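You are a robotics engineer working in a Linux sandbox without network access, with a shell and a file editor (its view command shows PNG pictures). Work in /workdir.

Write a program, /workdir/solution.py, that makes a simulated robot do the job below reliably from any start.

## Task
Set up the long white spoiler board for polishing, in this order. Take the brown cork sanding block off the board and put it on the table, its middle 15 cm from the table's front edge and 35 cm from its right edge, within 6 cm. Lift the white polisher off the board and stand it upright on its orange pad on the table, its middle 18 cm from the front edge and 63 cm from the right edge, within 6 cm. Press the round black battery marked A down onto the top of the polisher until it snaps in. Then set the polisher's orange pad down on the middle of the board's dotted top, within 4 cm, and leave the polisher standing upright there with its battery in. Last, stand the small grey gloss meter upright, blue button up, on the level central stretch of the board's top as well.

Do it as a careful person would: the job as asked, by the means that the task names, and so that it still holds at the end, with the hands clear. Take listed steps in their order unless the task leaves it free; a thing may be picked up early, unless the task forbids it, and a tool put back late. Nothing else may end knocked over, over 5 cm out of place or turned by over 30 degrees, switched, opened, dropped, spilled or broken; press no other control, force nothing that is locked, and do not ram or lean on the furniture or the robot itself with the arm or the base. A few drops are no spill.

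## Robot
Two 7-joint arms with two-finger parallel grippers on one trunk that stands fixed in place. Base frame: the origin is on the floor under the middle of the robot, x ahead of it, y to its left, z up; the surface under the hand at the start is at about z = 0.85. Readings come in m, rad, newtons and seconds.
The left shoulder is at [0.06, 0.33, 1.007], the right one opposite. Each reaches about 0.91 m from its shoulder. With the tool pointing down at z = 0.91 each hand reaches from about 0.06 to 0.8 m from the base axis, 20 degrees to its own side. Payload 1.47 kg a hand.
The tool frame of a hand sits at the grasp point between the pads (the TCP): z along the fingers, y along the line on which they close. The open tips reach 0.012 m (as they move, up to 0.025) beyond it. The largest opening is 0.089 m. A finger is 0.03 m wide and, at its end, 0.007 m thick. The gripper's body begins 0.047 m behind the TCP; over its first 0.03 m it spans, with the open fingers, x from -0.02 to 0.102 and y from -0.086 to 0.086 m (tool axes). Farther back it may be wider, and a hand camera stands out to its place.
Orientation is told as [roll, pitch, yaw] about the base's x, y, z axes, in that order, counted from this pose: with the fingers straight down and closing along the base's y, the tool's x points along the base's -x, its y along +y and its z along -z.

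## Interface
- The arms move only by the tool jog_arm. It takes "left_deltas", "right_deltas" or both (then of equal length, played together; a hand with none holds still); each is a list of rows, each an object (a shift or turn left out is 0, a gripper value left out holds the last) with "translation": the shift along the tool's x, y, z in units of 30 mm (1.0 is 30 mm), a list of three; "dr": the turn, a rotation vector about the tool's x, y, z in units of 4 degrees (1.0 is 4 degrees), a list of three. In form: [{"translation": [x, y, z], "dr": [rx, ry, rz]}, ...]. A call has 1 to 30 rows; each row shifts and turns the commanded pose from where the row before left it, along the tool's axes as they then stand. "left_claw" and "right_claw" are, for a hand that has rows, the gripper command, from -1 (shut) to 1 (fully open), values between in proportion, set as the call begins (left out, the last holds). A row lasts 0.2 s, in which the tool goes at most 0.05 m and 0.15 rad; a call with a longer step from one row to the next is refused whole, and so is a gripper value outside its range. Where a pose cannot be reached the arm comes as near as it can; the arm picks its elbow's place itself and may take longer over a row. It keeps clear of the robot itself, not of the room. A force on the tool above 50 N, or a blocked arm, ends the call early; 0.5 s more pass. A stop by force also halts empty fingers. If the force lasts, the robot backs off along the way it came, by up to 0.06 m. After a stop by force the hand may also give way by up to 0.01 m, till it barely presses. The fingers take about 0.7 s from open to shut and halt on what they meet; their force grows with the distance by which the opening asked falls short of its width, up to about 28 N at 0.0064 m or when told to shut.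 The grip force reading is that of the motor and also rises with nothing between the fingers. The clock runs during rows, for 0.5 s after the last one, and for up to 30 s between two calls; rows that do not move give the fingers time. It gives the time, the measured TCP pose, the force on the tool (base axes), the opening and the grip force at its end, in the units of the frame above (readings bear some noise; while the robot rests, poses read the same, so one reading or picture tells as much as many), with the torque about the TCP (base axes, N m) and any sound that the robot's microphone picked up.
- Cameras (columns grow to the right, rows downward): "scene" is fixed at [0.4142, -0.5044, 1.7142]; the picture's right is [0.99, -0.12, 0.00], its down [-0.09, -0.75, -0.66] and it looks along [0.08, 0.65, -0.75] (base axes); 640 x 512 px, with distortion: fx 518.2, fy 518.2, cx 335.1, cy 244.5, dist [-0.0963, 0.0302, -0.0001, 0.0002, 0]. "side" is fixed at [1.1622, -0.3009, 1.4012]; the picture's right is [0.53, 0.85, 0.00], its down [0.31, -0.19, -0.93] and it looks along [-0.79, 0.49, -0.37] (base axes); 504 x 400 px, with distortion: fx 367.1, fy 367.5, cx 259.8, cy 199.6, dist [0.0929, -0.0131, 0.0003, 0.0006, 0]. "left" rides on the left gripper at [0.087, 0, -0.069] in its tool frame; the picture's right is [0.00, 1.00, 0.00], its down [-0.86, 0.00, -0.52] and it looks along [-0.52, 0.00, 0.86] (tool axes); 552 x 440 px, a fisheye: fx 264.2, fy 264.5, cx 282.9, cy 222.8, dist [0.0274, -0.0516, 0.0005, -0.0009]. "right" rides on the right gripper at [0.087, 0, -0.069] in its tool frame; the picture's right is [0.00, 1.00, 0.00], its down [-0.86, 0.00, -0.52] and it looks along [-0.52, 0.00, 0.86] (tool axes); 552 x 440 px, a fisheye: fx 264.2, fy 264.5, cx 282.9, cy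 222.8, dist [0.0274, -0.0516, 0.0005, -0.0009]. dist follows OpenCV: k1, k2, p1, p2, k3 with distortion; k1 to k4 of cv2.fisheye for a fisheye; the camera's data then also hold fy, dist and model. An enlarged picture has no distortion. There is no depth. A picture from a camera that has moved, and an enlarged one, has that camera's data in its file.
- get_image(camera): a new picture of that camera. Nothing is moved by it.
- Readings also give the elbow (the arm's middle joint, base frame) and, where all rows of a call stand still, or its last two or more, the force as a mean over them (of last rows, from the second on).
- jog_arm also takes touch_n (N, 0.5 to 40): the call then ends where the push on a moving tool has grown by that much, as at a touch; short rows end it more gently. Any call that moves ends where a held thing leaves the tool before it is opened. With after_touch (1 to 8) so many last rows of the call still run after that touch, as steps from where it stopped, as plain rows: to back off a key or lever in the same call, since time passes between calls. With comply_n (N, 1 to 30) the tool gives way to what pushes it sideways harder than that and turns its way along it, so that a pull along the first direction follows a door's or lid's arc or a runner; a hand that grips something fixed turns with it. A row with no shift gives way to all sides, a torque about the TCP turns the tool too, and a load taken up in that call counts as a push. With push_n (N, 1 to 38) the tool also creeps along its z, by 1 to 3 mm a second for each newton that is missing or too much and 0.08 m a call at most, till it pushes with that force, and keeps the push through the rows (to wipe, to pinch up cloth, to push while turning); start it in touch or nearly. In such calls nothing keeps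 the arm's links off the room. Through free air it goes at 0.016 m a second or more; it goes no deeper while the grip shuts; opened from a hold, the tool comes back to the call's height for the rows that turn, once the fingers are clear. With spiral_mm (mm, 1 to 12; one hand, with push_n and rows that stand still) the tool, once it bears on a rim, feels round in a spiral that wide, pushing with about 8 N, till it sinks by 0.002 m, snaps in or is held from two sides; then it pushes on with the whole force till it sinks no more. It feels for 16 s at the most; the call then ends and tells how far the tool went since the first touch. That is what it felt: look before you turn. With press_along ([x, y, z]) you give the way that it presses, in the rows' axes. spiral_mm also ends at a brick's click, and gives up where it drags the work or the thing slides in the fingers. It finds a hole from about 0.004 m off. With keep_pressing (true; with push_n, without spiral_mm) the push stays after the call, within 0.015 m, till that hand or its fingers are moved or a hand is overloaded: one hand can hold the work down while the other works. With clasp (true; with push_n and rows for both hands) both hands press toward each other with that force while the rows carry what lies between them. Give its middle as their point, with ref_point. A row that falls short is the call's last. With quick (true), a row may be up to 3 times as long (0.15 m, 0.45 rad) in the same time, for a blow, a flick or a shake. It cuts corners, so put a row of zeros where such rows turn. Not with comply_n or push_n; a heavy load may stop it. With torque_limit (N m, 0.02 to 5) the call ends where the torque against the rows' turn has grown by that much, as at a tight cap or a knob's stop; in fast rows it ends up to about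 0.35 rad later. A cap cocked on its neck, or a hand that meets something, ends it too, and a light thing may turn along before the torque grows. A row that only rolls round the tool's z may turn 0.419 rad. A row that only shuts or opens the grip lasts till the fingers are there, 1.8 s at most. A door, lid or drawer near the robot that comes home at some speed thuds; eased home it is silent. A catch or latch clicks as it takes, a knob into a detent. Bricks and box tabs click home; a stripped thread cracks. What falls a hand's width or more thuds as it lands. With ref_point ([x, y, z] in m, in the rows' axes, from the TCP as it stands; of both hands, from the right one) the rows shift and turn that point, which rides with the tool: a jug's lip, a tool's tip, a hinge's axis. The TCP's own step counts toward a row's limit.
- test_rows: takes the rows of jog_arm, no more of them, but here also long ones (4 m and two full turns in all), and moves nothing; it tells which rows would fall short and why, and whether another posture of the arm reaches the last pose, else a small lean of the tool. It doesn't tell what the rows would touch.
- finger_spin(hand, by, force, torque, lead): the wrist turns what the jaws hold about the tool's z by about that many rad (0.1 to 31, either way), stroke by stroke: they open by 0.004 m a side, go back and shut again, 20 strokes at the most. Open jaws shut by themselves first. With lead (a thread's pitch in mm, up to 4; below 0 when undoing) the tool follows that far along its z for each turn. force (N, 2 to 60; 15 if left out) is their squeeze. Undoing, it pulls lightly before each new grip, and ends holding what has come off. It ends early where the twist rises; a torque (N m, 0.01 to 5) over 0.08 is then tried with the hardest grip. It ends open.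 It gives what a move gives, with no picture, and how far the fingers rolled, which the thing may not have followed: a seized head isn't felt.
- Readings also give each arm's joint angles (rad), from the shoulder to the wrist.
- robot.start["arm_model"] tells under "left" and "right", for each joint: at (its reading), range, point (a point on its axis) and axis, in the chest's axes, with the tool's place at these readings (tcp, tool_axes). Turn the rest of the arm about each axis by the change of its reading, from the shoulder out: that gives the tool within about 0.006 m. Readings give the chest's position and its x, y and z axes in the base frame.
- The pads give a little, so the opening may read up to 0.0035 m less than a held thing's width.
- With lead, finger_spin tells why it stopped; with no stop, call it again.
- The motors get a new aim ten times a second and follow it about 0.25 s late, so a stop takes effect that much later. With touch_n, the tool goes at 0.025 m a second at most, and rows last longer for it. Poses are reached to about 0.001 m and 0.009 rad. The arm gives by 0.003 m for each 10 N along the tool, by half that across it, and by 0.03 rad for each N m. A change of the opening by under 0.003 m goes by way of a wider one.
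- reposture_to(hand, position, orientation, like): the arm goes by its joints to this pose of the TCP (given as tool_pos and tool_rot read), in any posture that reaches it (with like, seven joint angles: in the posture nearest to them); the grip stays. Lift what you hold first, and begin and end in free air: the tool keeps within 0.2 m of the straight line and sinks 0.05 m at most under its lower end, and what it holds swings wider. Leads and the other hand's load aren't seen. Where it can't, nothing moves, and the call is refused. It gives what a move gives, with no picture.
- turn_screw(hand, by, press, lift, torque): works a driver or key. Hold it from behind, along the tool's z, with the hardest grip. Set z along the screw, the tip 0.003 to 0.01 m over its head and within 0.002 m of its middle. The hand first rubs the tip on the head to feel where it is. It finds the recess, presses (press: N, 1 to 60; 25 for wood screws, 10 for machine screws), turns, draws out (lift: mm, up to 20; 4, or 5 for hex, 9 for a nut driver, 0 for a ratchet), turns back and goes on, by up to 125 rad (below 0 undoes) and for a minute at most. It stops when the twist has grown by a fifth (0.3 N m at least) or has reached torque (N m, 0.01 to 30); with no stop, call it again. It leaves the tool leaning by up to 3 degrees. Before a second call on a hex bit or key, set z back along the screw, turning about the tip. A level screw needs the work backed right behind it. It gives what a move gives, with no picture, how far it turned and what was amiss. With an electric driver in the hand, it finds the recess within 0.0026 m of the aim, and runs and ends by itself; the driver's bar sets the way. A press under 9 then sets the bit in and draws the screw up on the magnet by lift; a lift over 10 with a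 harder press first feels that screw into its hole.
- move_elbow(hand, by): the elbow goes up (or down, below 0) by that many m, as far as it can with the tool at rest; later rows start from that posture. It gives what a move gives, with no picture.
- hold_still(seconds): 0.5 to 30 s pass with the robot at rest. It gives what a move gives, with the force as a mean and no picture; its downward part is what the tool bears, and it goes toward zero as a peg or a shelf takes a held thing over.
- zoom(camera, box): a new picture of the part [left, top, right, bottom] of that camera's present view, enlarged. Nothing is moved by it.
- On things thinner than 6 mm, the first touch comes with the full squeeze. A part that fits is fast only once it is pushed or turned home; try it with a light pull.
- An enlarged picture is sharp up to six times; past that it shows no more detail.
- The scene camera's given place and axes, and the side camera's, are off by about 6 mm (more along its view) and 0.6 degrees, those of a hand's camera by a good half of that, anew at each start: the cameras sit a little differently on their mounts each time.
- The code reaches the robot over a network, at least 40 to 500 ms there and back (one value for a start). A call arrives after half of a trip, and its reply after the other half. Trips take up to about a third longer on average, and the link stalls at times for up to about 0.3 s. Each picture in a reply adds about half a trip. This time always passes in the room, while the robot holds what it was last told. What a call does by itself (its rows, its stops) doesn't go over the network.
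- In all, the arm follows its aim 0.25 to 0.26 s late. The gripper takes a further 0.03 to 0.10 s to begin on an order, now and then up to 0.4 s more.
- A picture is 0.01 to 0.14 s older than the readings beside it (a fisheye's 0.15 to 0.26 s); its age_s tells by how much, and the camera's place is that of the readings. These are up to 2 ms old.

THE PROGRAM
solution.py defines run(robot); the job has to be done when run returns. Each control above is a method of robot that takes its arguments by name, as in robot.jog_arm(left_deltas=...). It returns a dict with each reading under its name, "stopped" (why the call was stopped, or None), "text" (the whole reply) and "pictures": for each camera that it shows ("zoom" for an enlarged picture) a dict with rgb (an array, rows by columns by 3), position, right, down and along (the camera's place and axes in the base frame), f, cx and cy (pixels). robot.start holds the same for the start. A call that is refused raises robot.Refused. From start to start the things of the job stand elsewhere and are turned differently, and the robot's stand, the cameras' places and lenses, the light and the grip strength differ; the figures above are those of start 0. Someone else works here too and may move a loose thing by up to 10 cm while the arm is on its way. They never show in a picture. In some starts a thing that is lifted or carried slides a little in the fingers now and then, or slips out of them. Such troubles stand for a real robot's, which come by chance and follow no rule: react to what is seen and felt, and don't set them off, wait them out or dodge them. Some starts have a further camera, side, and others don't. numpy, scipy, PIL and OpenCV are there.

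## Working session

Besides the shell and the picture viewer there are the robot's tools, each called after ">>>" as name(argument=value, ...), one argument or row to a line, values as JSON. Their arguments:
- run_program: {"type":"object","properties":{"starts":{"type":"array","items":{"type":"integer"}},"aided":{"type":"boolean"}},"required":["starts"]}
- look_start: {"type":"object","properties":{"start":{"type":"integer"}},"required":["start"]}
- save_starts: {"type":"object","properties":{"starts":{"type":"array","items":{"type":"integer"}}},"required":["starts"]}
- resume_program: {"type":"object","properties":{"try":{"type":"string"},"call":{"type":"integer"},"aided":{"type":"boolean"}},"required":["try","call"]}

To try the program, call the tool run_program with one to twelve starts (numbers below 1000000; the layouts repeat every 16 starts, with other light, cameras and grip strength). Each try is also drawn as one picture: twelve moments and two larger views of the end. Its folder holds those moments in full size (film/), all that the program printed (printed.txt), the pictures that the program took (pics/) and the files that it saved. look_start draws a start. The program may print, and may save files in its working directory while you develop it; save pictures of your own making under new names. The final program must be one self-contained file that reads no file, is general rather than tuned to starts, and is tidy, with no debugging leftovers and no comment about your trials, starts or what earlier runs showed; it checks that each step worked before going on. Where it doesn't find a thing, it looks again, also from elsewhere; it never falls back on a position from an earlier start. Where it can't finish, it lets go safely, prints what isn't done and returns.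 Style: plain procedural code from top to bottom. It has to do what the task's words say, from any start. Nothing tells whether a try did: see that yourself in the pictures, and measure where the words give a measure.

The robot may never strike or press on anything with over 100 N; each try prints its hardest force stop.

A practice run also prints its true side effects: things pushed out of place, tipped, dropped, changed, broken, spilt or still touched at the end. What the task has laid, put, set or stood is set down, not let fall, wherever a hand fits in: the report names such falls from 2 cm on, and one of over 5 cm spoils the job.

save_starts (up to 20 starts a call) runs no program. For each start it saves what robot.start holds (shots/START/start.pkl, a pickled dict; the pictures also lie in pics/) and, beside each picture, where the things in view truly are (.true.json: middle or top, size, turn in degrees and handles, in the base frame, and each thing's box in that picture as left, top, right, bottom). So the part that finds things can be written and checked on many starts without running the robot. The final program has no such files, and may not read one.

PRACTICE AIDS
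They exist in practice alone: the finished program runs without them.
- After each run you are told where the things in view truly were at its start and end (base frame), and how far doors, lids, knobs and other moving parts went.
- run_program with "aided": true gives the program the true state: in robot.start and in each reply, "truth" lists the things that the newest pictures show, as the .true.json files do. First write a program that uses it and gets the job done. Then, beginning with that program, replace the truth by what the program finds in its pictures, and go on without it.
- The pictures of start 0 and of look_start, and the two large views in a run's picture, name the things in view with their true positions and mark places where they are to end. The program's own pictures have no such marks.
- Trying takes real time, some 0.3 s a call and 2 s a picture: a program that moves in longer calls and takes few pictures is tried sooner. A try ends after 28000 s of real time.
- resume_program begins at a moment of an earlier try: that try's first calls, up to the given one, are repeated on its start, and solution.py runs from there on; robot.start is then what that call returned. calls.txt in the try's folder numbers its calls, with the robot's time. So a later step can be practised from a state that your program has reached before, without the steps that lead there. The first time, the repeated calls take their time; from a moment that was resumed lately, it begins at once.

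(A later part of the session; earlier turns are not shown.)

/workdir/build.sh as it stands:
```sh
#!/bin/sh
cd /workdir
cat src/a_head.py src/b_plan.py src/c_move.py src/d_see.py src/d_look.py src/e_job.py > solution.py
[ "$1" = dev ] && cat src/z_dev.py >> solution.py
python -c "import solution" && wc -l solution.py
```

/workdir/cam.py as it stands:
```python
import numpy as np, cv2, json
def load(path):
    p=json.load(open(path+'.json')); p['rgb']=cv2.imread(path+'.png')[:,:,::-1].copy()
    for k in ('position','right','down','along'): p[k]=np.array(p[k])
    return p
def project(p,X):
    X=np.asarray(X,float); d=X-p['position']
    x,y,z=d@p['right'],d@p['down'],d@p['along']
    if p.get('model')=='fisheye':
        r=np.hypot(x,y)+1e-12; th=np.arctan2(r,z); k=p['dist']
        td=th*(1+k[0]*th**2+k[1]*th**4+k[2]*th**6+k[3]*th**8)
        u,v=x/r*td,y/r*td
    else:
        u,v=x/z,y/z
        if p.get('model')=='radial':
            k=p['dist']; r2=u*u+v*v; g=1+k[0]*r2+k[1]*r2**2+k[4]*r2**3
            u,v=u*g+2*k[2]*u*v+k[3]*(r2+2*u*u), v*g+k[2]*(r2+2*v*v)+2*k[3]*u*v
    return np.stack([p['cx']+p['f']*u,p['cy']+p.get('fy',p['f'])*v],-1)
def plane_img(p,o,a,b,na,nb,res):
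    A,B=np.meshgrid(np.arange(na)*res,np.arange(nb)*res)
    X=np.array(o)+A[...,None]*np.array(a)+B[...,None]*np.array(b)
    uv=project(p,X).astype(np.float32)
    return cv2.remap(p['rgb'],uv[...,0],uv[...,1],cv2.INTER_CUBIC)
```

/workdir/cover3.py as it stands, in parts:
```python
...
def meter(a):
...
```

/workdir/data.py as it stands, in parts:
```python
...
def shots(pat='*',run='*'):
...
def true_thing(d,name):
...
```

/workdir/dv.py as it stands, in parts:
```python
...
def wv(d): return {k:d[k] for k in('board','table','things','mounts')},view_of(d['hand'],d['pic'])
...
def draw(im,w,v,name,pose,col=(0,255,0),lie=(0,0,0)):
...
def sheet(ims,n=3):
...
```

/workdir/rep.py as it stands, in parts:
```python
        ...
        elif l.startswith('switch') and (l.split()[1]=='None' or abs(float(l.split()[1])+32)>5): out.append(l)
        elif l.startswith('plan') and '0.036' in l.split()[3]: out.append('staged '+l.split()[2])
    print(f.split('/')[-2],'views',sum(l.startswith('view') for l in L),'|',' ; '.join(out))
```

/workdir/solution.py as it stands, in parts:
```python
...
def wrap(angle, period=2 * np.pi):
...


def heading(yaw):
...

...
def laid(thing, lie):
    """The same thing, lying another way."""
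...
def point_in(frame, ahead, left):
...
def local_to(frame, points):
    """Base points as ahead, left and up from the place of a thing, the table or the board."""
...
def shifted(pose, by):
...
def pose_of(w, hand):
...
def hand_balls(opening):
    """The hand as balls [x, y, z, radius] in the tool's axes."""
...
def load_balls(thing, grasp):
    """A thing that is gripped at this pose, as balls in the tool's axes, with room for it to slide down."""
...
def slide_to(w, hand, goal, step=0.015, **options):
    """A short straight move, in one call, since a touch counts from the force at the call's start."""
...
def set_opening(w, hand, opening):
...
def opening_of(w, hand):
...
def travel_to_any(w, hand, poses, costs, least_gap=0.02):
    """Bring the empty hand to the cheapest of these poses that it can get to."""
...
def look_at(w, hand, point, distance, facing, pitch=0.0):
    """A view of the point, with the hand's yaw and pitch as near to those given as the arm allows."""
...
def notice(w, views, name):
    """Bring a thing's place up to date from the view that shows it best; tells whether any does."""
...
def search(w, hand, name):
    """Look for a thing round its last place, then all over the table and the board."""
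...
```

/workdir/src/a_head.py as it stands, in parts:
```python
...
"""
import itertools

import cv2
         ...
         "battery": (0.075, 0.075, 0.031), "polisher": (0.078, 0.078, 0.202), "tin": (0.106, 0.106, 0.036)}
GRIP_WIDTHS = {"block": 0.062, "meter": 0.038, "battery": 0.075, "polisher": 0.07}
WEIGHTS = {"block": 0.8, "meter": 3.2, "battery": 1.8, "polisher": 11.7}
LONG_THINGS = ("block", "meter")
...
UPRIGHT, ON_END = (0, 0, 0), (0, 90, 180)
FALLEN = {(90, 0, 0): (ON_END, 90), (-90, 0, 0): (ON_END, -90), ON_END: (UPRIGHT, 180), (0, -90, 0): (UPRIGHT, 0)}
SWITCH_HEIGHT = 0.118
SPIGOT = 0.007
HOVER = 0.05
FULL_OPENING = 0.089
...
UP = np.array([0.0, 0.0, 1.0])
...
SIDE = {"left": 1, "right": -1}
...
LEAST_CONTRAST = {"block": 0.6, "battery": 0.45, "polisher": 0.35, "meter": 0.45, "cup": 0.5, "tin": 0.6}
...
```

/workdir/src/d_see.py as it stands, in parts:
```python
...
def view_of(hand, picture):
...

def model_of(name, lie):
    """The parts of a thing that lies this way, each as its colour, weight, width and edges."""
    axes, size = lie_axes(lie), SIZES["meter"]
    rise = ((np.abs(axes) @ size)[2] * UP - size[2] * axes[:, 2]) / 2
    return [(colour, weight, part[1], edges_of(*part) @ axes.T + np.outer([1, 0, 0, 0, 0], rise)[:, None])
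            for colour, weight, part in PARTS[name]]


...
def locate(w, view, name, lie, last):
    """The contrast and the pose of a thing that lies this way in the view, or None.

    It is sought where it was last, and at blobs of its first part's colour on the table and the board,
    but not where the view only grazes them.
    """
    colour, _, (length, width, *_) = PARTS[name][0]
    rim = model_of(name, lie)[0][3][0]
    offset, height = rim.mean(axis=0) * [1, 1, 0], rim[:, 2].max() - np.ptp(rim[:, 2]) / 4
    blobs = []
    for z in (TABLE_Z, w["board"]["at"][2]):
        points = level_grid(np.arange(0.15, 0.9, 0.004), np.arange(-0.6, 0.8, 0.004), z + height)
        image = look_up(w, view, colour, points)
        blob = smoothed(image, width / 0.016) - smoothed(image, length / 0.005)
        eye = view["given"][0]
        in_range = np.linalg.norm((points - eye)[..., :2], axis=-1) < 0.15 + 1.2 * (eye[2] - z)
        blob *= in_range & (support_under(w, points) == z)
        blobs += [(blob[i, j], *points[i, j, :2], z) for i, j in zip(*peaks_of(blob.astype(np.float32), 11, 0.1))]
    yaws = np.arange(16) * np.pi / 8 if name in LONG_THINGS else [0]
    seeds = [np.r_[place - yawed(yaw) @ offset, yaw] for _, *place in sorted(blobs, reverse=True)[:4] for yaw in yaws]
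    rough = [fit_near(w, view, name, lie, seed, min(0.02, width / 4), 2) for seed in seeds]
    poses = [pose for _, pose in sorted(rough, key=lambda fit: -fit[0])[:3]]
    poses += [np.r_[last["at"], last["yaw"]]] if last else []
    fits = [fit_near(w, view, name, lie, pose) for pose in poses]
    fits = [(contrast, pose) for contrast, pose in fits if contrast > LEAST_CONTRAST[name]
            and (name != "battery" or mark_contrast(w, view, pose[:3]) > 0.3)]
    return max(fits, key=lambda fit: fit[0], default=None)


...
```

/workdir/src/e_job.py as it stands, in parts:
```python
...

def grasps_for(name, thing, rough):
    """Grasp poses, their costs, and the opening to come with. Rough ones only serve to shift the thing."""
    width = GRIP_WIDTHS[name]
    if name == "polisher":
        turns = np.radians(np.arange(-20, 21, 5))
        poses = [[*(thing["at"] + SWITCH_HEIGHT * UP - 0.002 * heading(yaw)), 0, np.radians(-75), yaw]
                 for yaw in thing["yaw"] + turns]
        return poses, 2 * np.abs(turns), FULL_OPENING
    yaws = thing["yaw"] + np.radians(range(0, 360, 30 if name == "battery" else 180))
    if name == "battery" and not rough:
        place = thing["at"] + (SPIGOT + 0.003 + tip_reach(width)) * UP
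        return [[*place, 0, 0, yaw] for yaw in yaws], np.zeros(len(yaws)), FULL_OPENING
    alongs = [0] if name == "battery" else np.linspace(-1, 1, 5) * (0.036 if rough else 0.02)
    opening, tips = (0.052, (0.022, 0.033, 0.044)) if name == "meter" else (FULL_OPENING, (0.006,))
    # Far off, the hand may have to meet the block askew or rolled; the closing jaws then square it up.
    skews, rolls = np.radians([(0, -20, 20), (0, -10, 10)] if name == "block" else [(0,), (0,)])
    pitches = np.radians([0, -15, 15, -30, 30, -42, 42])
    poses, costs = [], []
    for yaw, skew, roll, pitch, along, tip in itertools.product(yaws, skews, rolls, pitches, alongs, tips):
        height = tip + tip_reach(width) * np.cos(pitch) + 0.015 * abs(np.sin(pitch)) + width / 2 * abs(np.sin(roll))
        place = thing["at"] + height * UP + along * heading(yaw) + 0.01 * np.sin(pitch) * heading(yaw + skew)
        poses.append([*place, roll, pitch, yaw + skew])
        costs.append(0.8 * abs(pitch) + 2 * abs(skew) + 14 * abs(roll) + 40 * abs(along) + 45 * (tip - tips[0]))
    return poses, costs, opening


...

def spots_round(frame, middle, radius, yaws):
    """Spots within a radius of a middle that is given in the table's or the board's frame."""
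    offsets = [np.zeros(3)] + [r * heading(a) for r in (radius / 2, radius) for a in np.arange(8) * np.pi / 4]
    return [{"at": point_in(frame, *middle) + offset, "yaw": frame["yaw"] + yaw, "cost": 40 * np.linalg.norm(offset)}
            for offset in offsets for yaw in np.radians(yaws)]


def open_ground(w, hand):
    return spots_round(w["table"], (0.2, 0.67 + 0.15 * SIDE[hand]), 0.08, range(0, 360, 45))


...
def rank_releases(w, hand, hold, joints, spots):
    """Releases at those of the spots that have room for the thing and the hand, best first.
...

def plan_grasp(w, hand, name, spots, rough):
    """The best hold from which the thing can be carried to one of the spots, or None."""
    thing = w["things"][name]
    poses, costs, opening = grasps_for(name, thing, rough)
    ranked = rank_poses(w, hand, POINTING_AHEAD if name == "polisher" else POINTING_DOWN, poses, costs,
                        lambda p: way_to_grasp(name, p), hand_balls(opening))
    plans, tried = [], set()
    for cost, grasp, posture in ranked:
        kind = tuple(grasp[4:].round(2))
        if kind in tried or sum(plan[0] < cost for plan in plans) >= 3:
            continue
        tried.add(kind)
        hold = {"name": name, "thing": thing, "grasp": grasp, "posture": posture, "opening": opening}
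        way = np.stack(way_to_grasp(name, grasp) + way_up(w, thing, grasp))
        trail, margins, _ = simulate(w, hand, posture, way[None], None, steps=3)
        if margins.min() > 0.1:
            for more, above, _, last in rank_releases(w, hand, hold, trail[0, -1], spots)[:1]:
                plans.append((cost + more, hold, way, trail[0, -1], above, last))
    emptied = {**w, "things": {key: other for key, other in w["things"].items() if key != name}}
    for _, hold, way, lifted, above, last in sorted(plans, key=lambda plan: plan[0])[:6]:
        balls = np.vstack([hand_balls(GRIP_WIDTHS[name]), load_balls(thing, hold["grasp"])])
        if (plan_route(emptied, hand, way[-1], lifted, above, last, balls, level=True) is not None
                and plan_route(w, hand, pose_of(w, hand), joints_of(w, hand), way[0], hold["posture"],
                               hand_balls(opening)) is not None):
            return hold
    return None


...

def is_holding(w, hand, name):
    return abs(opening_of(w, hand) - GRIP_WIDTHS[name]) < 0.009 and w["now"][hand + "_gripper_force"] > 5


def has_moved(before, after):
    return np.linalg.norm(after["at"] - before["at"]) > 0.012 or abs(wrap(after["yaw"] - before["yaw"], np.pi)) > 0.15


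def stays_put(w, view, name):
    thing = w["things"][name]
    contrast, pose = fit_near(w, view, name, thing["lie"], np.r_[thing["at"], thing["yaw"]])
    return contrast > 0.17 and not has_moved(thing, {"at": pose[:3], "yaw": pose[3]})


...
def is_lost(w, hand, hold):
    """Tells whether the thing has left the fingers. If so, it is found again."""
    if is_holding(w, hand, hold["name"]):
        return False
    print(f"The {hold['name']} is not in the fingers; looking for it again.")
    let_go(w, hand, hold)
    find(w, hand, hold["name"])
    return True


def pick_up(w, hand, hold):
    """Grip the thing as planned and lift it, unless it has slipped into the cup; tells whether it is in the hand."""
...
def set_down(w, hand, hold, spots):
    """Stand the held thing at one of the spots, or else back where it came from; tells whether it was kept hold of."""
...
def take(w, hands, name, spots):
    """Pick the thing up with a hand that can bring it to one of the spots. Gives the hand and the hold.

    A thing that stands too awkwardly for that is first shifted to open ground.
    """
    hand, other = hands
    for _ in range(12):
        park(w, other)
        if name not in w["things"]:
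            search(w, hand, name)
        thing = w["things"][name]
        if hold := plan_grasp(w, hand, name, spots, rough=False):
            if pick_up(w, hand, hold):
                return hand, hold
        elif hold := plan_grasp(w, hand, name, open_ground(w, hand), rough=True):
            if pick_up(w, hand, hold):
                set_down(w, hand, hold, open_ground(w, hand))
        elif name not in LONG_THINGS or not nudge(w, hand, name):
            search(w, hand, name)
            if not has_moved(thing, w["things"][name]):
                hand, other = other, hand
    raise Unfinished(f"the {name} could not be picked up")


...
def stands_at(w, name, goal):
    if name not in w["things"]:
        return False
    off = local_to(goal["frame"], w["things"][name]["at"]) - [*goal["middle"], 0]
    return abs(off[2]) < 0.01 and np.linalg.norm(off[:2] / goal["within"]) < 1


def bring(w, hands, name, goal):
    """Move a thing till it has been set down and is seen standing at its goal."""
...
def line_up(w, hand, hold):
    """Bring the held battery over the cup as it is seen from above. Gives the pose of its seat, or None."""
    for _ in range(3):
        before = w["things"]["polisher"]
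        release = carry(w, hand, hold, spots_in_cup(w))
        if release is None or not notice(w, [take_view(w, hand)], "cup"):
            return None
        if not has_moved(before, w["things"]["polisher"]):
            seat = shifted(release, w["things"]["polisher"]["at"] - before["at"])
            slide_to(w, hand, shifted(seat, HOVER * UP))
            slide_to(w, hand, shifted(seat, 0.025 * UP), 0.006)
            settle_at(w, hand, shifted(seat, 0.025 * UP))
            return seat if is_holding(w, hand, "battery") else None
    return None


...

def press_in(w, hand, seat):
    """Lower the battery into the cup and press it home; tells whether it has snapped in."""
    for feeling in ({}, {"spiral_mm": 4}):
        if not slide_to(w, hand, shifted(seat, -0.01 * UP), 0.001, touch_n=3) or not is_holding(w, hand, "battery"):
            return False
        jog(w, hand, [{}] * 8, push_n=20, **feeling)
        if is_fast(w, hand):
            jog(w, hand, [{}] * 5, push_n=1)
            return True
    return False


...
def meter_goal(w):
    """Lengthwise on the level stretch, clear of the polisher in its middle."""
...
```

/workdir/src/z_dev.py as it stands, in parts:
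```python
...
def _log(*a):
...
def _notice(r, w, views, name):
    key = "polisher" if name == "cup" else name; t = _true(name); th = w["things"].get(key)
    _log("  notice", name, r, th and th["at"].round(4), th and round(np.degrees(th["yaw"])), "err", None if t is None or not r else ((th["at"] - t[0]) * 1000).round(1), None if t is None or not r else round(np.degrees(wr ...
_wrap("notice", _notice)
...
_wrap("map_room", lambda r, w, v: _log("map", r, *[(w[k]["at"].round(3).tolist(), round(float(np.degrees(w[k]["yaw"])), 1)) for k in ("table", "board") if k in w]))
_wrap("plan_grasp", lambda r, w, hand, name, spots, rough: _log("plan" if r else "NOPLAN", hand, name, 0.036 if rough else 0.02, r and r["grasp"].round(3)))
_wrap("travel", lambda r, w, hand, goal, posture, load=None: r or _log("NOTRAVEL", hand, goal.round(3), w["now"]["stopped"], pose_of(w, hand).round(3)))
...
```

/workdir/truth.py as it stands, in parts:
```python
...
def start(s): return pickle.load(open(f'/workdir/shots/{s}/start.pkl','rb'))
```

```bash
cd /workdir && cp runs/027_start1009/w.pkl w1009.pkl && python - <<'E'
def sub(f,a,b,n=1):
    s=open(f).read(); assert s.count(a)>=1,(f,a); assert n==0 or s.count(a)==n,(f,a,s.count(a)); open(f,'w').write(s.replace(a,b))
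J='src/e_job.py'
sub('src/a_head.py','''GRIP_WIDTHS = {"block": 0.062, "meter": 0.038, "battery": 0.075, "polisher": 0.07}
''','')
sub('src/a_head.py','''SWITCH_HEIGHT = 0.118
''','''SWITCH_HEIGHT = 0.118
POLISHER_WAIST = 0.07
''')
sub(J,'''def grasps_for(name, thing, rough):
    """Grasp poses, their costs, and the opening to come with. Rough ones only serve to shift the thing."""
    width = GRIP_WIDTHS[name]
''','''def grip_width(name, thing):
    return POLISHER_WAIST if name == "polisher" else thing["size"][1]


def grasps_for_fallen(meter, tipping):
    """Grasps of a fallen meter that keep off its button. For tipping, the hand leans over its back end."""
    length, width, height = meter["size"]
    leans = np.radians([35, 45, 55] if tipping else [0, 15, -15, 30, -30, 42])
    poses, costs = [], []
    for lean, flipped, inset, depth in itertools.product(leans, (0, 1), (0.028, 0.038), (0.008, 0.016, 0.032)):
        place = meter["at"] + (height - depth) * UP - (length / 2 - inset) * heading(meter["yaw"])
        poses.append([*place, 0, lean if flipped else -lean, meter["yaw"] + flipped * np.pi])
        costs.append(abs(lean - leans.mean()) - 20 * (inset + depth))
    return poses, costs, width + 0.016


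def grasps_for(name, thing, purpose):
    """Grasp poses, their costs, and the opening to come with. The purpose is "placing", "shifting" or "tipping"."""
    width, rough = grip_width(name, thing), purpose == "shifting"
    if thing["lie"] in FALLEN:
        return grasps_for_fallen(thing, purpose == "tipping")
''')
sub(J,'''def spots_round(frame''','''def as_carried(hold):
    """The hold with the thing as it is to be set down: for tipping, after its quarter turn in the hand."""
    if hold["purpose"] != "tipping":
        return hold
    thing, grasp = hold["thing"], hold["grasp"]
    lie, swivel = FALLEN[thing["lie"]]
    tipped = {**laid(thing, lie), "yaw": thing["yaw"] + np.radians(swivel)}
    ahead, left, up = local_to(thing, grasp[:3])
    place = point_in(thing, up - thing["size"][2] / 2, left) + (tipped["size"][2] / 2 - ahead) * UP
    pitch = grasp[4] - np.sign(grasp[4]) * np.pi / 2
    return {**hold, "thing": tipped, "grasp": np.r_[place, grasp[3], pitch, grasp[5]]}


def spots_round(frame''')
sub(J,'''def open_ground(w, hand):
    return spots_round(w["table"], (0.2, 0.67 + 0.15 * SIDE[hand]), 0.08, range(0, 360, 45))
''','''def open_ground(w, hand, yaws=range(0, 360, 45)):
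    return spots_round(w["table"], (0.2, 0.67 + 0.15 * SIDE[hand]), 0.08, yaws)
''')
sub(J,'''def plan_grasp(w, hand, name, spots, rough):''','''def plan_grasp(w, hand, name, spots, purpose):''')
sub(J,'''grasps_for(name, thing, rough)
    ranked''','''grasps_for(name, thing, purpose)
    ranked''')
sub(J,'''        hold = {"name": name, "thing": thing, "grasp": grasp, "posture": posture, "opening": opening}
''','''        hold = {"name": name, "thing": thing, "grasp": grasp, "posture": posture, "opening": opening,
                "purpose": purpose}
''')
sub(J,'rank_releases(w, hand, hold, trail[0, -1], spots)','rank_releases(w, hand, as_carried(hold), trail[0, -1], spots)')
sub(J,'''        balls = np.vstack([hand_balls(GRIP_WIDTHS[name]), load_balls(thing, hold["grasp"])])
''','''        carried = as_carried(hold)
        balls = np.vstack([hand_balls(grip_width(name, thing)), load_balls(carried["thing"], carried["grasp"])])
''')
sub(J,'''def is_holding(w, hand, name):
    return abs(opening_of(w, hand) - GRIP_WIDTHS[name]) < 0.009 and w["now"][hand + "_gripper_force"] > 5
''','''def is_holding(w, hand, hold):
    return abs(opening_of(w, hand) - hold["width"]) < 0.009 and w["now"][hand + "_gripper_force"] > 5
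''')
sub(J,'''"opening": opening,
                "purpose": purpose}''','''"purpose": purpose,
                "opening": opening, "width": grip_width(name, thing)}''')
sub(J,'hand_balls(grip_width(name, thing)), load','hand_balls(hold["width"]), load')
sub(J,'''    return np.linalg.norm(after["at"] - before["at"]) > 0.012 or abs(wrap(after["yaw"] - before["yaw"], np.pi)) > 0.15
''','''    turn = wrap(after["yaw"] - before["yaw"], np.pi if before["lie"] == UPRIGHT else 2 * np.pi)
    return np.linalg.norm(after["at"] - before["at"]) > 0.012 or abs(turn) > 0.15 or after["lie"] != before["lie"]
''')
sub(J,'''has_moved(thing, {"at": pose[:3], "yaw": pose[3]})''','''has_moved(thing, {**thing, "at": pose[:3], "yaw": pose[3]})''')
sub(J,'is_holding(w, hand, hold["name"])','is_holding(w, hand, hold)',0)
sub(J,'is_holding(w, hand, name)','is_holding(w, hand, hold)',0)
sub(J,'is_holding(w, hand, "battery")','is_holding(w, hand, hold)',0)
sub(J,'def press_in(w, hand, seat)','def press_in(w, hand, hold, seat)')
sub(J,'press_in(w, hand, seat)','press_in(w, hand, hold, seat)')
sub(J,'''        if hold := plan_grasp(w, hand, name, spots, rough=False):
            if pick_up(w, hand, hold):
                return hand, hold
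        elif hold := plan_grasp(w, hand, name, open_ground(w, hand), rough=True):
            if pick_up(w, hand, hold):
                set_down(w, hand, hold, open_ground(w, hand))
''','''        aims = [("placing", spots), ("shifting", open_ground(w, hand))]
        if thing["lie"] in FALLEN:
            aims = [("tipping", open_ground(w, hand, range(-90, 91, 45))), ("shifting", open_ground(w, hand, (-45, 0, 45)))]
        for purpose, ground in aims:
            if hold := plan_grasp(w, hand, name, ground, purpose):
                break
        if hold and pick_up(w, hand, hold):
            if purpose == "placing":
                return hand, hold
            set_down(w, hand, as_carried(hold), ground)
        elif hold:
            continue
''')
sub(J,'''    return abs(off[2]) < 0.01 and np.linalg.norm(off[:2] / goal["within"]) < 1
''','''    return w["things"][name]["lie"] == UPRIGHT and abs(off[2]) < 0.01 and np.linalg.norm(off[:2] / goal["within"]) < 1
''')
sub('src/z_dev.py','lambda r, w, hand, name, spots, rough: _log("plan" if r else "NOPLAN", hand, name, 0.036 if rough else 0.02,','lambda r, w, hand, name, spots, purpose: _log("plan" if r else "NOPLAN", hand, name, purpose,')
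sub('src/z_dev.py','''_log("  notice", name, r,''','''_log("  notice", name, r, th and th["lie"] != UPRIGHT and th["lie"] or "",''')
sub('rep.py',"'0.036' in l.split()[3]: out.append('staged '+l.split()[2])","'placing' != l.split()[3]: out.append(l.split()[3]+' '+l.split()[2])")
E
cat > devlib.py <<'E'
import pickle
def dev_world(robot, shot):
    st=pickle.load(open('/workdir/shots/%d/start.pkl'%shot,'rb'))
    w = {"robot": robot, "now": robot.start, "arms": st["arm_model"], "mapped": False, "mounts": {hand: np.zeros(6) for hand in SIDE}, "things": {}, "held": None}
    w.update(pickle.load(open('/workdir/w1009.pkl','rb')))
    return w
def dev_topple(w, hand, side):
    """Push the meter over to its left (+1) or right (-1)."""
    t=w['things']['meter']; d=side*heading(t['yaw']+np.pi/2)
    set_opening(w,hand,0)
    p=t['at']-0.04*d+(0.056+0.025)*UP
    poses=[[*(p+0.07*UP),0,0,t['yaw']+k*np.pi] for k in (0,1)]
    assert travel_to_any(w,hand,np.array(poses),np.zeros(2),0.01)
    a=pose_of(w,hand); slide_to(w,hand,shifted(a,-0.07*UP)); slide_to(w,hand,shifted(a,-0.07*UP+0.055*d),0.004,touch_n=8); slide_to(w,hand,shifted(a,0.02*d+0.03*UP))
    set_opening(w,hand,0.089)
E
cat > resume.py <<'E'
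exec(open('/workdir/devlib.py').read(),globals())
w=dev_world(robot,1)
search(w,'right','meter')
dev_topple(w,'right',-1)
p=w['things']['meter']['at']+[.05,0,0]
for dist,pitch in((.4,0),(.22,0.3),(.2,-.3)):
    for facing in (0,np.pi/2,np.pi,-np.pi/2):
        notice(w,[look_at(w,'right',p,dist,facing,pitch)],'meter')
_log('=======')
bring(w,('right','left'),'meter',meter_goal(w))
E
./build.sh dev; grep -n "GRIP_WIDTHS" solution.py; sed -n 143,153p runs/026_start1009/calls.txt
```

```text
1338 solution.py
143 378.4 s jog_arm
144 379.8 s jog_arm
145 387.7 s jog_arm
146 389.1 s jog_arm
147 395.7 s jog_arm
148 397.0 s hold_still
149 397.2 s get_image
150 401.2 s jog_arm
151 402.4 s jog_arm
152 405.9 s jog_arm
153 407.2 s hold_still
```

>>> resume_program(
  try="026_start1009",
  call=146,
  aided=true,
)

```text
start 1009: the program ran to its end; ended at 805 s after 97 calls; force stops 0; side effects: none; picture: runs/028_start1009/film.png
truly, at the start (base frame, m): sanding block middle [0.67, 0.364, 0.975], turned 23.0 degrees; front table strip top [0.39, 0.48, 0.85], turned -90.0 degrees; rotary polisher middle [0.68, 0.061, 1.077], turned -121.0 degrees; spoiler top top [0.705, 0.24, 0.96], turned -90.0 degrees; gloss meter middle [0.527, -0.187, 0.883], turned 77.0 degrees; read button middle [0.533, -0.16, 0.919], slid to -0.0 (shut 0.0, open 0.003)
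truly, at the end (base frame, m): sanding block middle [0.411, -0.15, 0.865], turned -89.0 degrees; front table strip top [0.39, 0.48, 0.85], turned -90.0 degrees; rotary polisher middle [0.71, 0.26, 1.076], turned -126.0 degrees; spoiler top top [0.705, 0.24, 0.96], turned -90.0 degrees; gloss meter middle [0.704, 0.08, 0.993], turned 70.0 degrees; read button middle [0.713, 0.107, 1.029], slid to -0.0 (shut 0.0, open 0.003); polisher switch middle [0.738, 0.231, 1.078], slid to -0.0 (shut 0.0, open 0.01); speed dial middle [0.745, 0.255, 1.078], turned to 50.0 degrees (shut 0.0, open 100.0); battery pack middle [0.704, 0.255, 1.172], turned -86.0 degrees; yellow backing plate middle [0.706, 0.254, 0.985], turned to 8.8 degrees (shut 0.0, open 360.0); orange polishing pad middle [0.707, 0.254, 0.969], turned -104.0 degrees
truly, parts that move: read button slides from 0 (shut) to 3 (open) mm: -0 at the start, -0 to -0 on the way, -0 at the end; speed dial turns from 0 (shut) to 100 (open) degrees: 50 at the start, 50 to 50 on the way, 50 at the end; yellow backing plate turns from 0 (shut) to 360 (open) degrees: 0 at the start, 0 to 8.8 on the way, 8.8 at the end; polisher switch slides from 0 (shut) to 10 (open) mm: -0 at the start, -0 to -0 on the way, -0 at the end
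The meter is not in the fingers; looking for it again.
```

```bash
cd /workdir && cut -c1-200 runs/028_start1009/dev.log | grep -v "^view" | head -150
```

```text
   locate meter 0.82 (0, 0, 0)
   locate meter 0.61 (90, 0, 0)
   locate meter 0.47 (-90, 0, 0)
   locate meter 0.46 (0, 90, 180)
   locate meter 0.47 (0, -90, 0)
  notice meter True  [ 0.5259 -0.1869  0.85  ] 77 err [-1.1  0.1 -0. ] 0.1 tilt 0
  jog {'touch_n': 8} stopped in row 11 (right hand): the force on the tool change None [ 0.5202 -0.1875  0.9325] [-0.9, -1.3, 1.8] 0.0
   locate meter 0.74 (0, 0, 0)
   locate meter 0.51 (90, 0, 0)
   locate meter 0.46 (-90, 0, 0)
   locate meter 0.49 (0, 90, 180)
   locate meter 0.52 (0, -90, 0)
  notice meter True  [ 0.5473 -0.1907  0.85  ] 77 err [-0.7  1.3 -0. ] -0.3 tilt 0
   locate meter 0.8 (0, 0, 0)
   locate meter 0.55 (0, -90, 0)
  notice meter True  [ 0.5466 -0.1918  0.85  ] 76 err [-1.4  0.2 -0. ] -0.5 tilt 0
   locate meter 0.81 (0, 0, 0)
   locate meter 0.46 (0, -90, 0)
  notice meter True  [ 0.5466 -0.1921  0.85  ] 76 err [-1.4 -0.1 -0. ] -0.8 tilt 0
   locate meter 0.88 (0, 0, 0)
   locate meter 0.52 (0, 90, 180)
   locate meter 0.68 (0, -90, 0)
  notice meter True  [ 0.5481 -0.1915  0.85  ] 76 err [ 0.1  0.5 -0. ] -0.5 tilt 0
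   locate meter 0.9 (0, 0, 0)
  notice meter True  [ 0.5479 -0.1903  0.85  ] 76 err [-0.1  1.7 -0. ] -1.0 tilt 0
   locate meter 0.88 (0, 0, 0)
   locate meter 0.59 (0, -90, 0)
  notice meter True  [ 0.5464 -0.1916  0.85  ] 76 err [-1.6  0.4 -0. ] -0.7 tilt 0
   locate meter 0.91 (0, 0, 0)
   locate meter 0.47 (0, 90, 180)
   locate meter 0.49 (0, -90, 0)
  notice meter True  [ 0.5472 -0.1927  0.85  ] 77 err [-0.8 -0.7 -0. ] -0.2 tilt 0
   locate meter 0.95 (0, 0, 0)
   locate meter 0.46 (0, 90, 180)
   locate meter 0.5 (0, -90, 0)
  notice meter True  [ 0.5488 -0.1918  0.85  ] 77 err [ 0.8  0.2 -0. ] -0.4 tilt 0
   locate meter 0.92 (0, 0, 0)
  notice meter True  [ 0.5476 -0.1902  0.85  ] 76 err [-0.4  1.8 -0. ] -1.0 tilt 0
   locate meter 0.85 (0, 0, 0)
   locate meter 0.52 (0, -90, 0)
  notice meter True  [ 0.5465 -0.1914  0.85  ] 77 err [-1.5  0.6 -0. ] -0.3 tilt 0
   locate meter 0.85 (0, 0, 0)
   locate meter 0.56 (-90, 0, 0)
  notice meter True  [ 0.5474 -0.1923  0.85  ] 77 err [-0.6 -0.3 -0. ] -0.4 tilt 0
   locate meter 0.89 (0, 0, 0)
   locate meter 0.47 (0, 90, 180)
   locate meter 0.54 (0, -90, 0)
  notice meter True  [ 0.5485 -0.1915  0.85  ] 76 err [ 0.5  0.5 -0. ] -0.5 tilt 0
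=======
plan right meter placing [ 0.547 -0.198  0.9    0.    -0.733 -4.948]
   locate meter 0.84 (0, 0, 0)
  notice meter True  [ 0.5464 -0.1914  0.85  ] 76 err [-1.6  0.6 -0. ] -0.8 tilt 0
  jog {} stopped in row 8 (right hand): the held thing left the tool; None [ 0.5595 -0.1739  1.0571] [0.4, 0.5, -1.5] 0.0002
NOTRAVEL right [ 0.702  0.072  1.06  -0.003 -0.737  1.221] stopped in row 8 (right hand): the held thing left the tool; the commanded pose is now the measured one [ 0.56  -0.174  1.057 -0.005 -0.736  
   locate meter 0.63 (0, 0, 0)
   locate meter 0.55 (0, -90, 0)
  notice meter True  [ 0.5463 -0.1879  0.85  ] 75 err [-1.7  0.1 -0. ] 0.4 tilt 0
plan right meter placing [ 0.545 -0.194  0.9    0.    -0.733 -4.968]
   locate meter 0.86 (0, 0, 0)
  notice meter True  [ 0.5462 -0.1884  0.85  ] 75 err [-1.8 -0.4 -0. ] -0.5 tilt 0
  jog {'touch_n': 6.2} stopped in row 21 (right hand): the force on the tool change None [0.7015 0.0731 1.0146] [0.0, 0.3, -1.6] 0.0382
   locate meter 0.69 (0, 0, 0)
  notice meter True  [0.7025 0.0812 0.96  ] 70 err [-1.5  1.2  0. ] 0.4 tilt 0
```

View /workdir/runs/028_start1009/film.png

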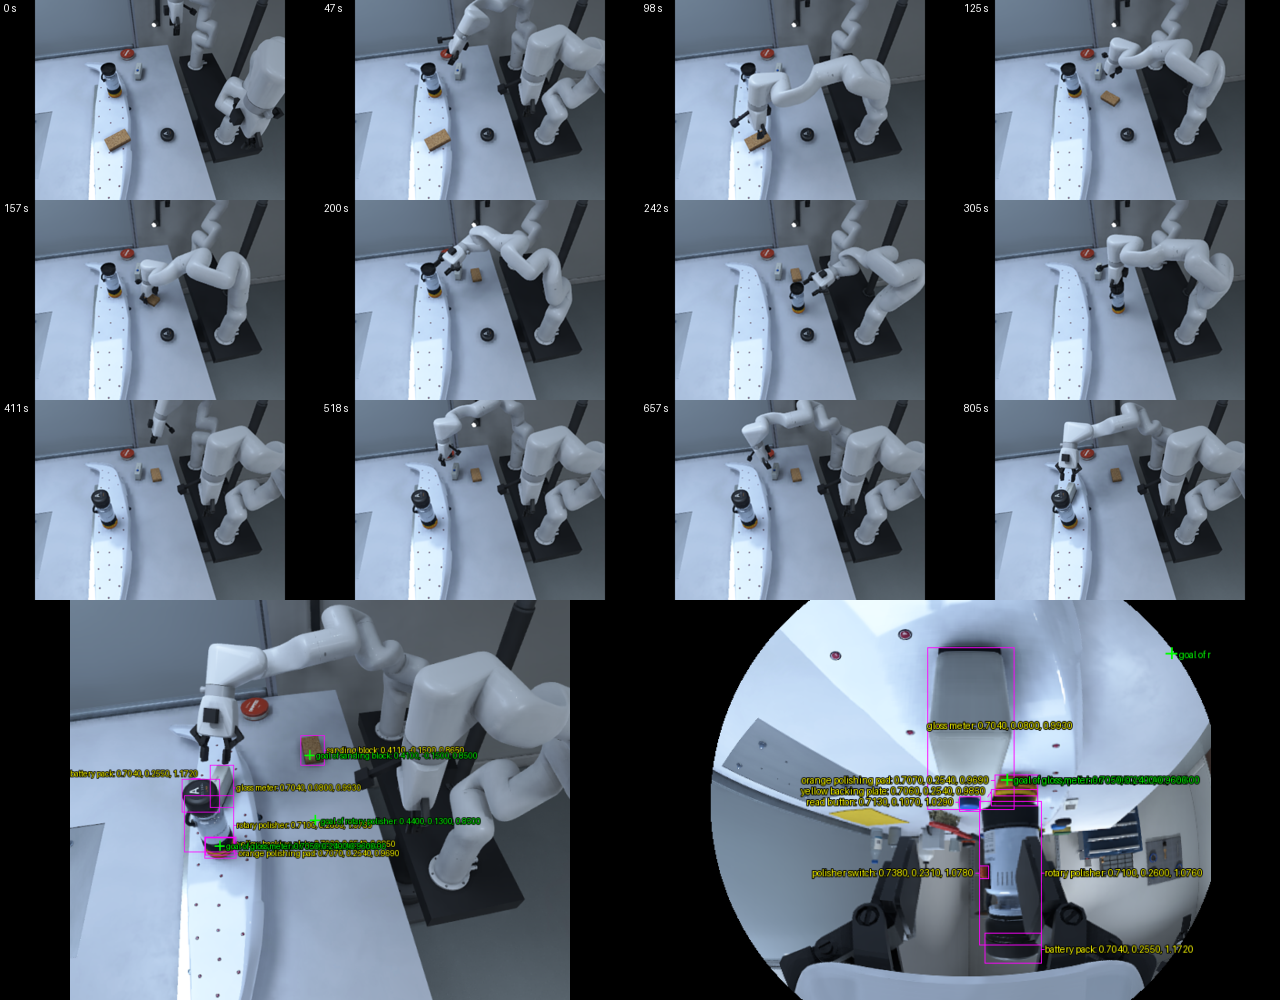

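```bash
cd /workdir && cat > t20.py <<'E'
from dv import *
import json
from PIL import Image
w=pickle.load(open('w1009.pkl','rb'))
ims=[]
for f in ['198_right','203_right','207_right','211_right','214_right','217_right','221_right','225_left','229_left']:
    j=json.load(open(f'runs/026_start1009/pics/{f}.json')); j['rgb']=np.array(Image.open(f'runs/026_start1009/pics/{f}.png').convert('RGB'))
    v=view_of(f.split('_')[1],j); t=time.time()
    fits=[(lie,locate(w,v,'meter',lie,None)) for lie in (UPRIGHT,*FALLEN)]
    print(f,'%.1fs'%(time.time()-t),[(l,round(r[0],2),r[1][:2].round(3).tolist(),round(np.degrees(r[1][3]))) for l,r in fits if r])
    im=np.ascontiguousarray(j['rgb'][:,:,::-1]); good=[x for x in fits if x[1]]
    if good:
        l,r=max(good,key=lambda x:x[1][0]); draw(im,w,v,'meter',r[1],lie=l)
    if f in('203_right','207_right','211_right'): ims+= [im,v['maps']['grey'],v['maps']['blue']]
sheet(ims)
E
python t20.py
```

```text
198_right 9.0s []
203_right 15.5s [((90, 0, 0), np.float64(0.53), [0.493, -0.113], 251), ((-90, 0, 0), np.float64(0.87), [0.482, -0.159], 83), ((0, -90, 0), np.float64(0.46), [0.394, -0.116], 163)]
207_right 15.3s []
211_right 7.8s [((90, 0, 0), np.float64(0.45), [0.407, -0.15], 87), ((-90, 0, 0), np.float64(0.68), [0.479, -0.16], 83)]
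214_right 15.1s [((90, 0, 0), np.float64(0.57), [0.408, -0.149], 80), ((-90, 0, 0), np.float64(0.78), [0.482, -0.16], 84), ((0, 90, 180), np.float64(0.52), [0.481, -0.122], 1), ((0, -90, 0), np.float64(0.49), [0.817, -0.076], 112)]
217_right 16.7s [((90, 0, 0), np.float64(0.64), [0.411, -0.152], 85), ((-90, 0, 0), np.float64(0.8), [0.482, -0.16], 83), ((0, 90, 180), np.float64(0.46), [0.481, -0.123], 11), ((0, -90, 0), np.float64(0.47), [0.386, -0.143], 177)]
221_right 15.8s []
225_left 12.6s [((90, 0, 0), np.float64(0.52), [0.409, -0.15], 79), ((-90, 0, 0), np.float64(0.68), [0.482, -0.163], 82)]
229_left 9.6s []
```

View /workdir/m.png

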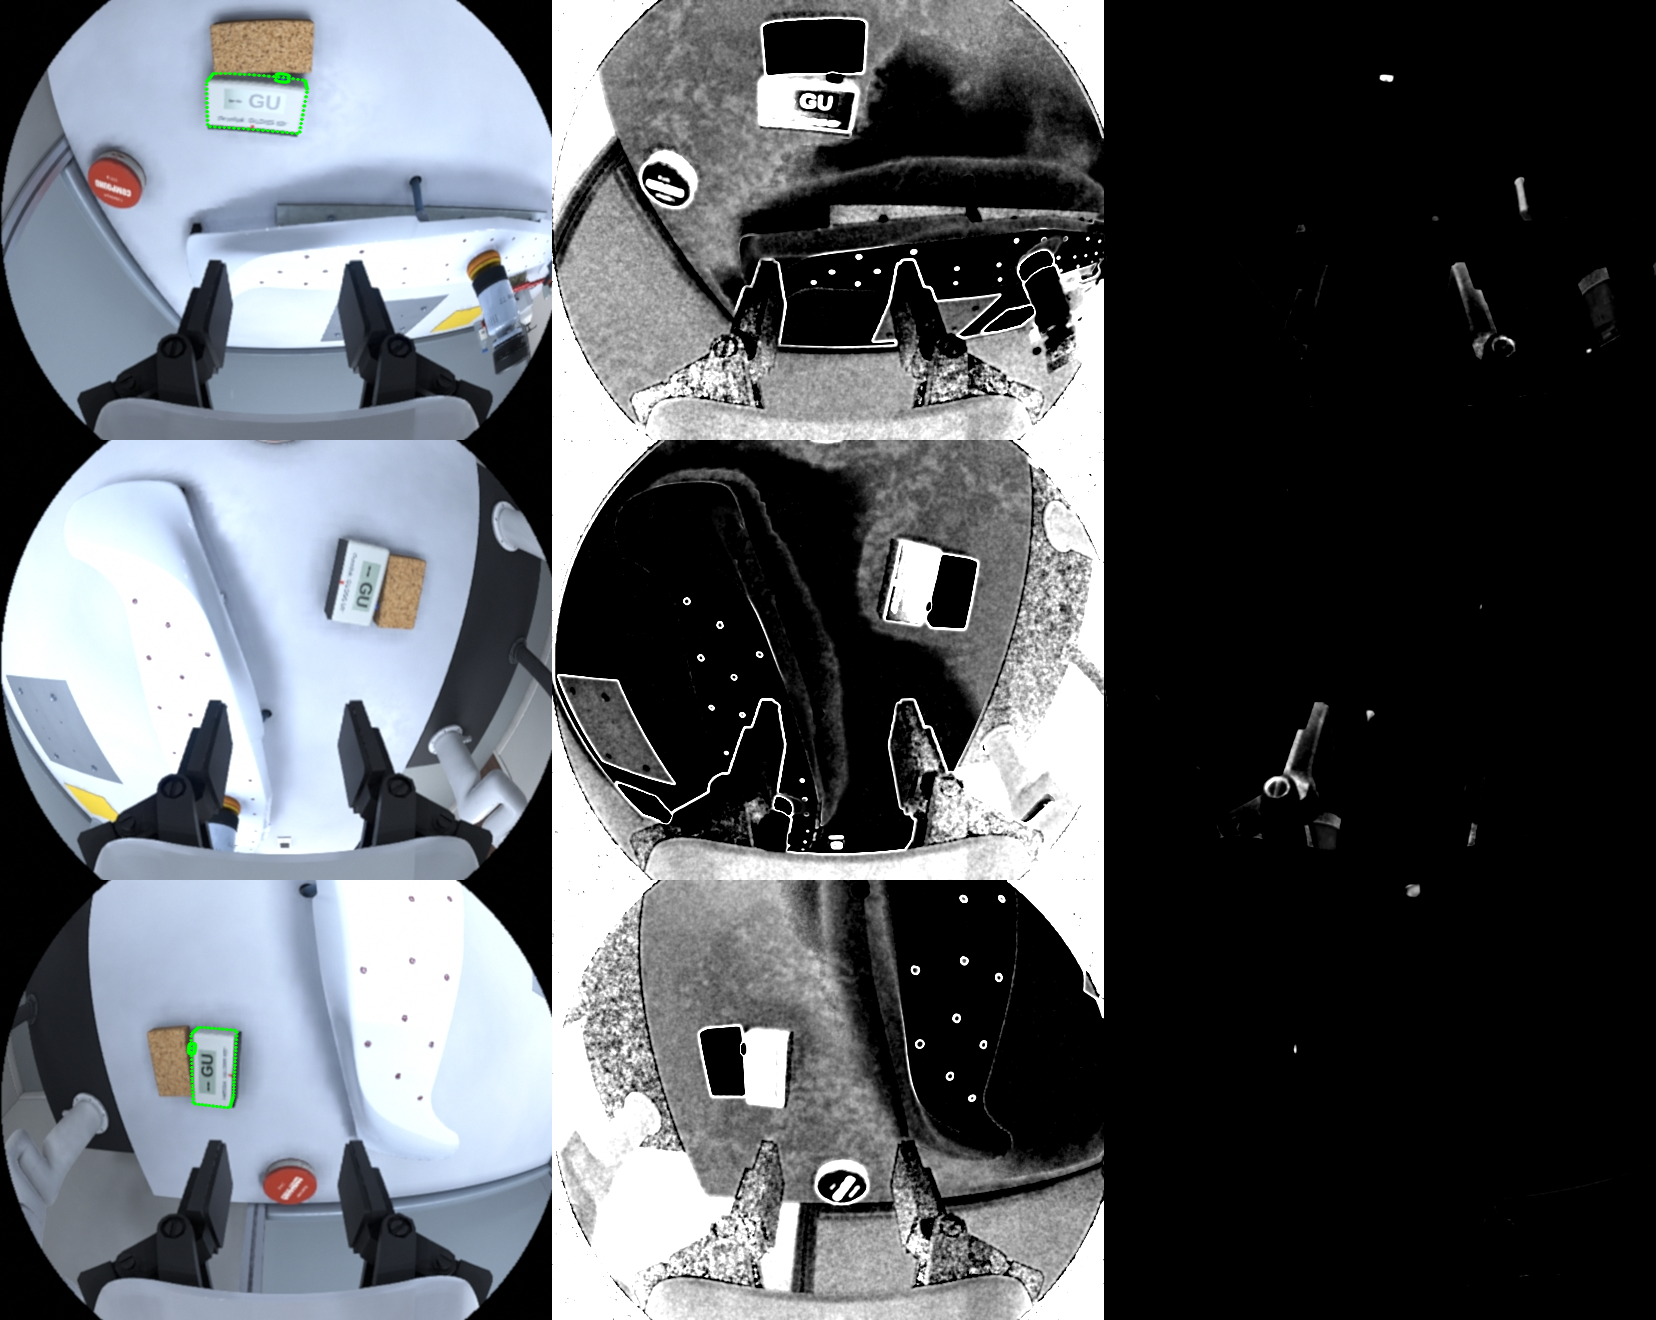

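```bash
cd /workdir && python - <<'E'
def sub(f,a,b,n=1):
    s=open(f).read(); assert s.count(a)>=1,(f,a); assert n==0 or s.count(a)==n,(f,a,s.count(a)); open(f,'w').write(s.replace(a,b))
sub('src/a_head.py','import itertools\n','import functools\nimport itertools\n')
sub('src/d_see.py','def model_of(name, lie):','@functools.cache\ndef model_of(name, lie):')
E
cat > t21.py <<'E'
import os; os.environ['OMP_NUM_THREADS']=os.environ['OPENBLAS_NUM_THREADS']='1'
from dv import *
import multiprocessing as mp
cv2.setNumThreads(1)
def job(f):
    d=pickle.load(open(f,'rb'))
    if d['board'] is None: return None
    t=true_thing(d,'meter') if d['truth'] else None
    last=d['things'].get('meter')
    if 'find' in d['tag'] and (last is None or np.linalg.norm(last['at'][:2]-np.array(d['pic']['position'][:2]))>.2): return None
    w,v=wv(d); t0=time.time()
    fits=[locate(w,v,'meter',lie,last) for lie in (UPRIGHT,*FALLEN)]
    up=fits[0][0] if fits[0] else 0; ot=max([(r[0],i) for i,r in enumerate(fits) if r and i]+[(0,0)])
    return f.split('/')[-2][:3]+'/'+f.split('/')[-2][9:]+'/'+f.split('view_')[1][:-4],t is not None,round(up,2),round(ot[0],2),ot[1],round(time.time()-t0,1)
if __name__=='__main__':
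    fs=[f for f in sorted(glob.glob('runs/02[03]_*/view_*.pkl')) if re.search('look_|find-',f)]
    with mp.Pool(2) as P: R=[r for r in P.imap(job,fs) if r]
    pickle.dump(R,open('t21.pkl','wb'))
    print(len(R),np.mean([r[5] for r in R]))
    for r in R:
        if r[3]>max(r[2]-.03,0.5): print(r)
E
timeout 575 python t21.py
```

```text
(no output)
```

```bash
cd /workdir && python - <<'E'
s=open('t21.py').read()
s=s.replace("fits=[locate(w,v,'meter',lie,last) for lie in (UPRIGHT,*FALLEN)]","fits=[locate(w,v,'meter',UPRIGHT,last)]\n    if not fits[0] or fits[0][0]<.7: fits+=[locate(w,v,'meter',lie,last) for lie in FALLEN]")
s=s.replace("'look_|find-'","'look_|find-'").replace("    if d['board'] is None: return None","    if d['board'] is None: return None\n    if 'find' in d['tag'] and 'battery' in d['things'] : return None")
open('t21.py','w').write(s)
E
timeout 570 python t21.py
```

```text
176 2.84375
('020/404/035_look_from-check_all', True, np.float64(0.56), np.float64(0.61), 4, 6.8)
('020/406/027_look_from-check_all', True, np.float64(0.6), np.float64(0.6), 4, 7.0)
('023/420/027_look_from-check_all', True, np.float64(0.59), np.float64(0.61), 4, 8.5)
('023/422/027_look_from-check_all', True, np.float64(0.59), np.float64(0.59), 2, 9.5)
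```

```bash
cd /workdir && python - <<'E'
def sub(f,a,b,n=1):
    s=open(f).read(); assert s.count(a)>=1,(f,a); assert n==0 or s.count(a)==n,(f,a,s.count(a)); open(f,'w').write(s.replace(a,b))
sub('src/d_see.py','''    fits = [(contrast, pose) for contrast, pose in fits if contrast > LEAST_CONTRAST[name]
''','''    doubt = 0 if lie == (last["lie"] if last else UPRIGHT) else 0.12
    fits = [(contrast - doubt, pose) for contrast, pose in fits if contrast - doubt > LEAST_CONTRAST[name]
''')
sub('devlib.py',"slide_to(w,hand,shifted(a,-0.07*UP+0.055*d),0.004,touch_n=8)","slide_to(w,hand,shifted(a,-0.07*UP+0.012*d),0.004); slide_to(w,hand,shifted(a,-0.062*UP+0.06*d),0.006)")
sub('devlib.py',"p=t['at']-0.04*d+(0.056+0.025)*UP","p=t['at']-0.04*d+(0.054+0.025)*UP-0.015*heading(t['yaw'])")
E
cat > resume.py <<'E'
exec(open('/workdir/devlib.py').read(),globals())
w=dev_world(robot,1)
search(w,'right','meter')
dev_topple(w,'right',-1)
search(w,'right','meter')
_log('=======')
if w['things']['meter']['lie']!=UPRIGHT: bring(w,('right','left'),'meter',meter_goal(w))
E
./build.sh dev
```

```text
1341 solution.py
```

>>> resume_program(
  try="026_start1009",
  call=146,
  aided=true,
)

```text
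start 1009: the program ran to its end; ended at 431 s after 15 calls; force stops 0; side effects: none; picture: runs/029_start1009/film.png
truly, at the start (base frame, m): sanding block middle [0.67, 0.364, 0.975], turned 23.0 degrees; front table strip top [0.39, 0.48, 0.85], turned -90.0 degrees; rotary polisher middle [0.68, 0.061, 1.077], turned -121.0 degrees; spoiler top top [0.705, 0.24, 0.96], turned -90.0 degrees; gloss meter middle [0.527, -0.187, 0.883], turned 77.0 degrees; read button middle [0.533, -0.16, 0.919], slid to -0.0 (shut 0.0, open 0.003)
truly, at the end (base frame, m): sanding block middle [0.411, -0.15, 0.865], turned -89.0 degrees; front table strip top [0.39, 0.48, 0.85], turned -90.0 degrees; rotary polisher middle [0.71, 0.26, 1.076], turned -126.0 degrees; spoiler top top [0.705, 0.24, 0.96], turned -90.0 degrees; gloss meter middle [0.57, -0.195, 0.883], turned 85.0 degrees; read button middle [0.572, -0.167, 0.919], slid to -0.0 (shut 0.0, open 0.003); tin lid middle [0.595, -0.41, 0.877], turned -115.0 degrees; compound tin middle [0.595, -0.41, 0.865], turned -115.0 degrees; battery pack middle [0.704, 0.255, 1.172], turned -86.0 degrees
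truly, parts that move: read button slides from 0 (shut) to 3 (open) mm: -0 at the start, -0 to -0 on the way, -0 at the end
```

```bash
cd /workdir && cut -c1-200 runs/029_start1009/dev.log | grep -v "   locate" | head -150
```

```text
view 1 look_at-search right t=394 [ 0.414 -0.176  1.137  0.    -0.3   -0.004]
  notice meter True  [ 0.5259 -0.1869  0.85  ] 77 err [-1.1  0.1 -0. ] -0.1 tilt 0
view 2 look_at-search right t=430 [ 0.401 -0.186  1.137 -0.006 -0.295  0.002]
  notice meter True  [ 0.5692 -0.1945  0.85  ] 85 err [-0.8  0.5 -0. ] -0.1 tilt 0
=======
```

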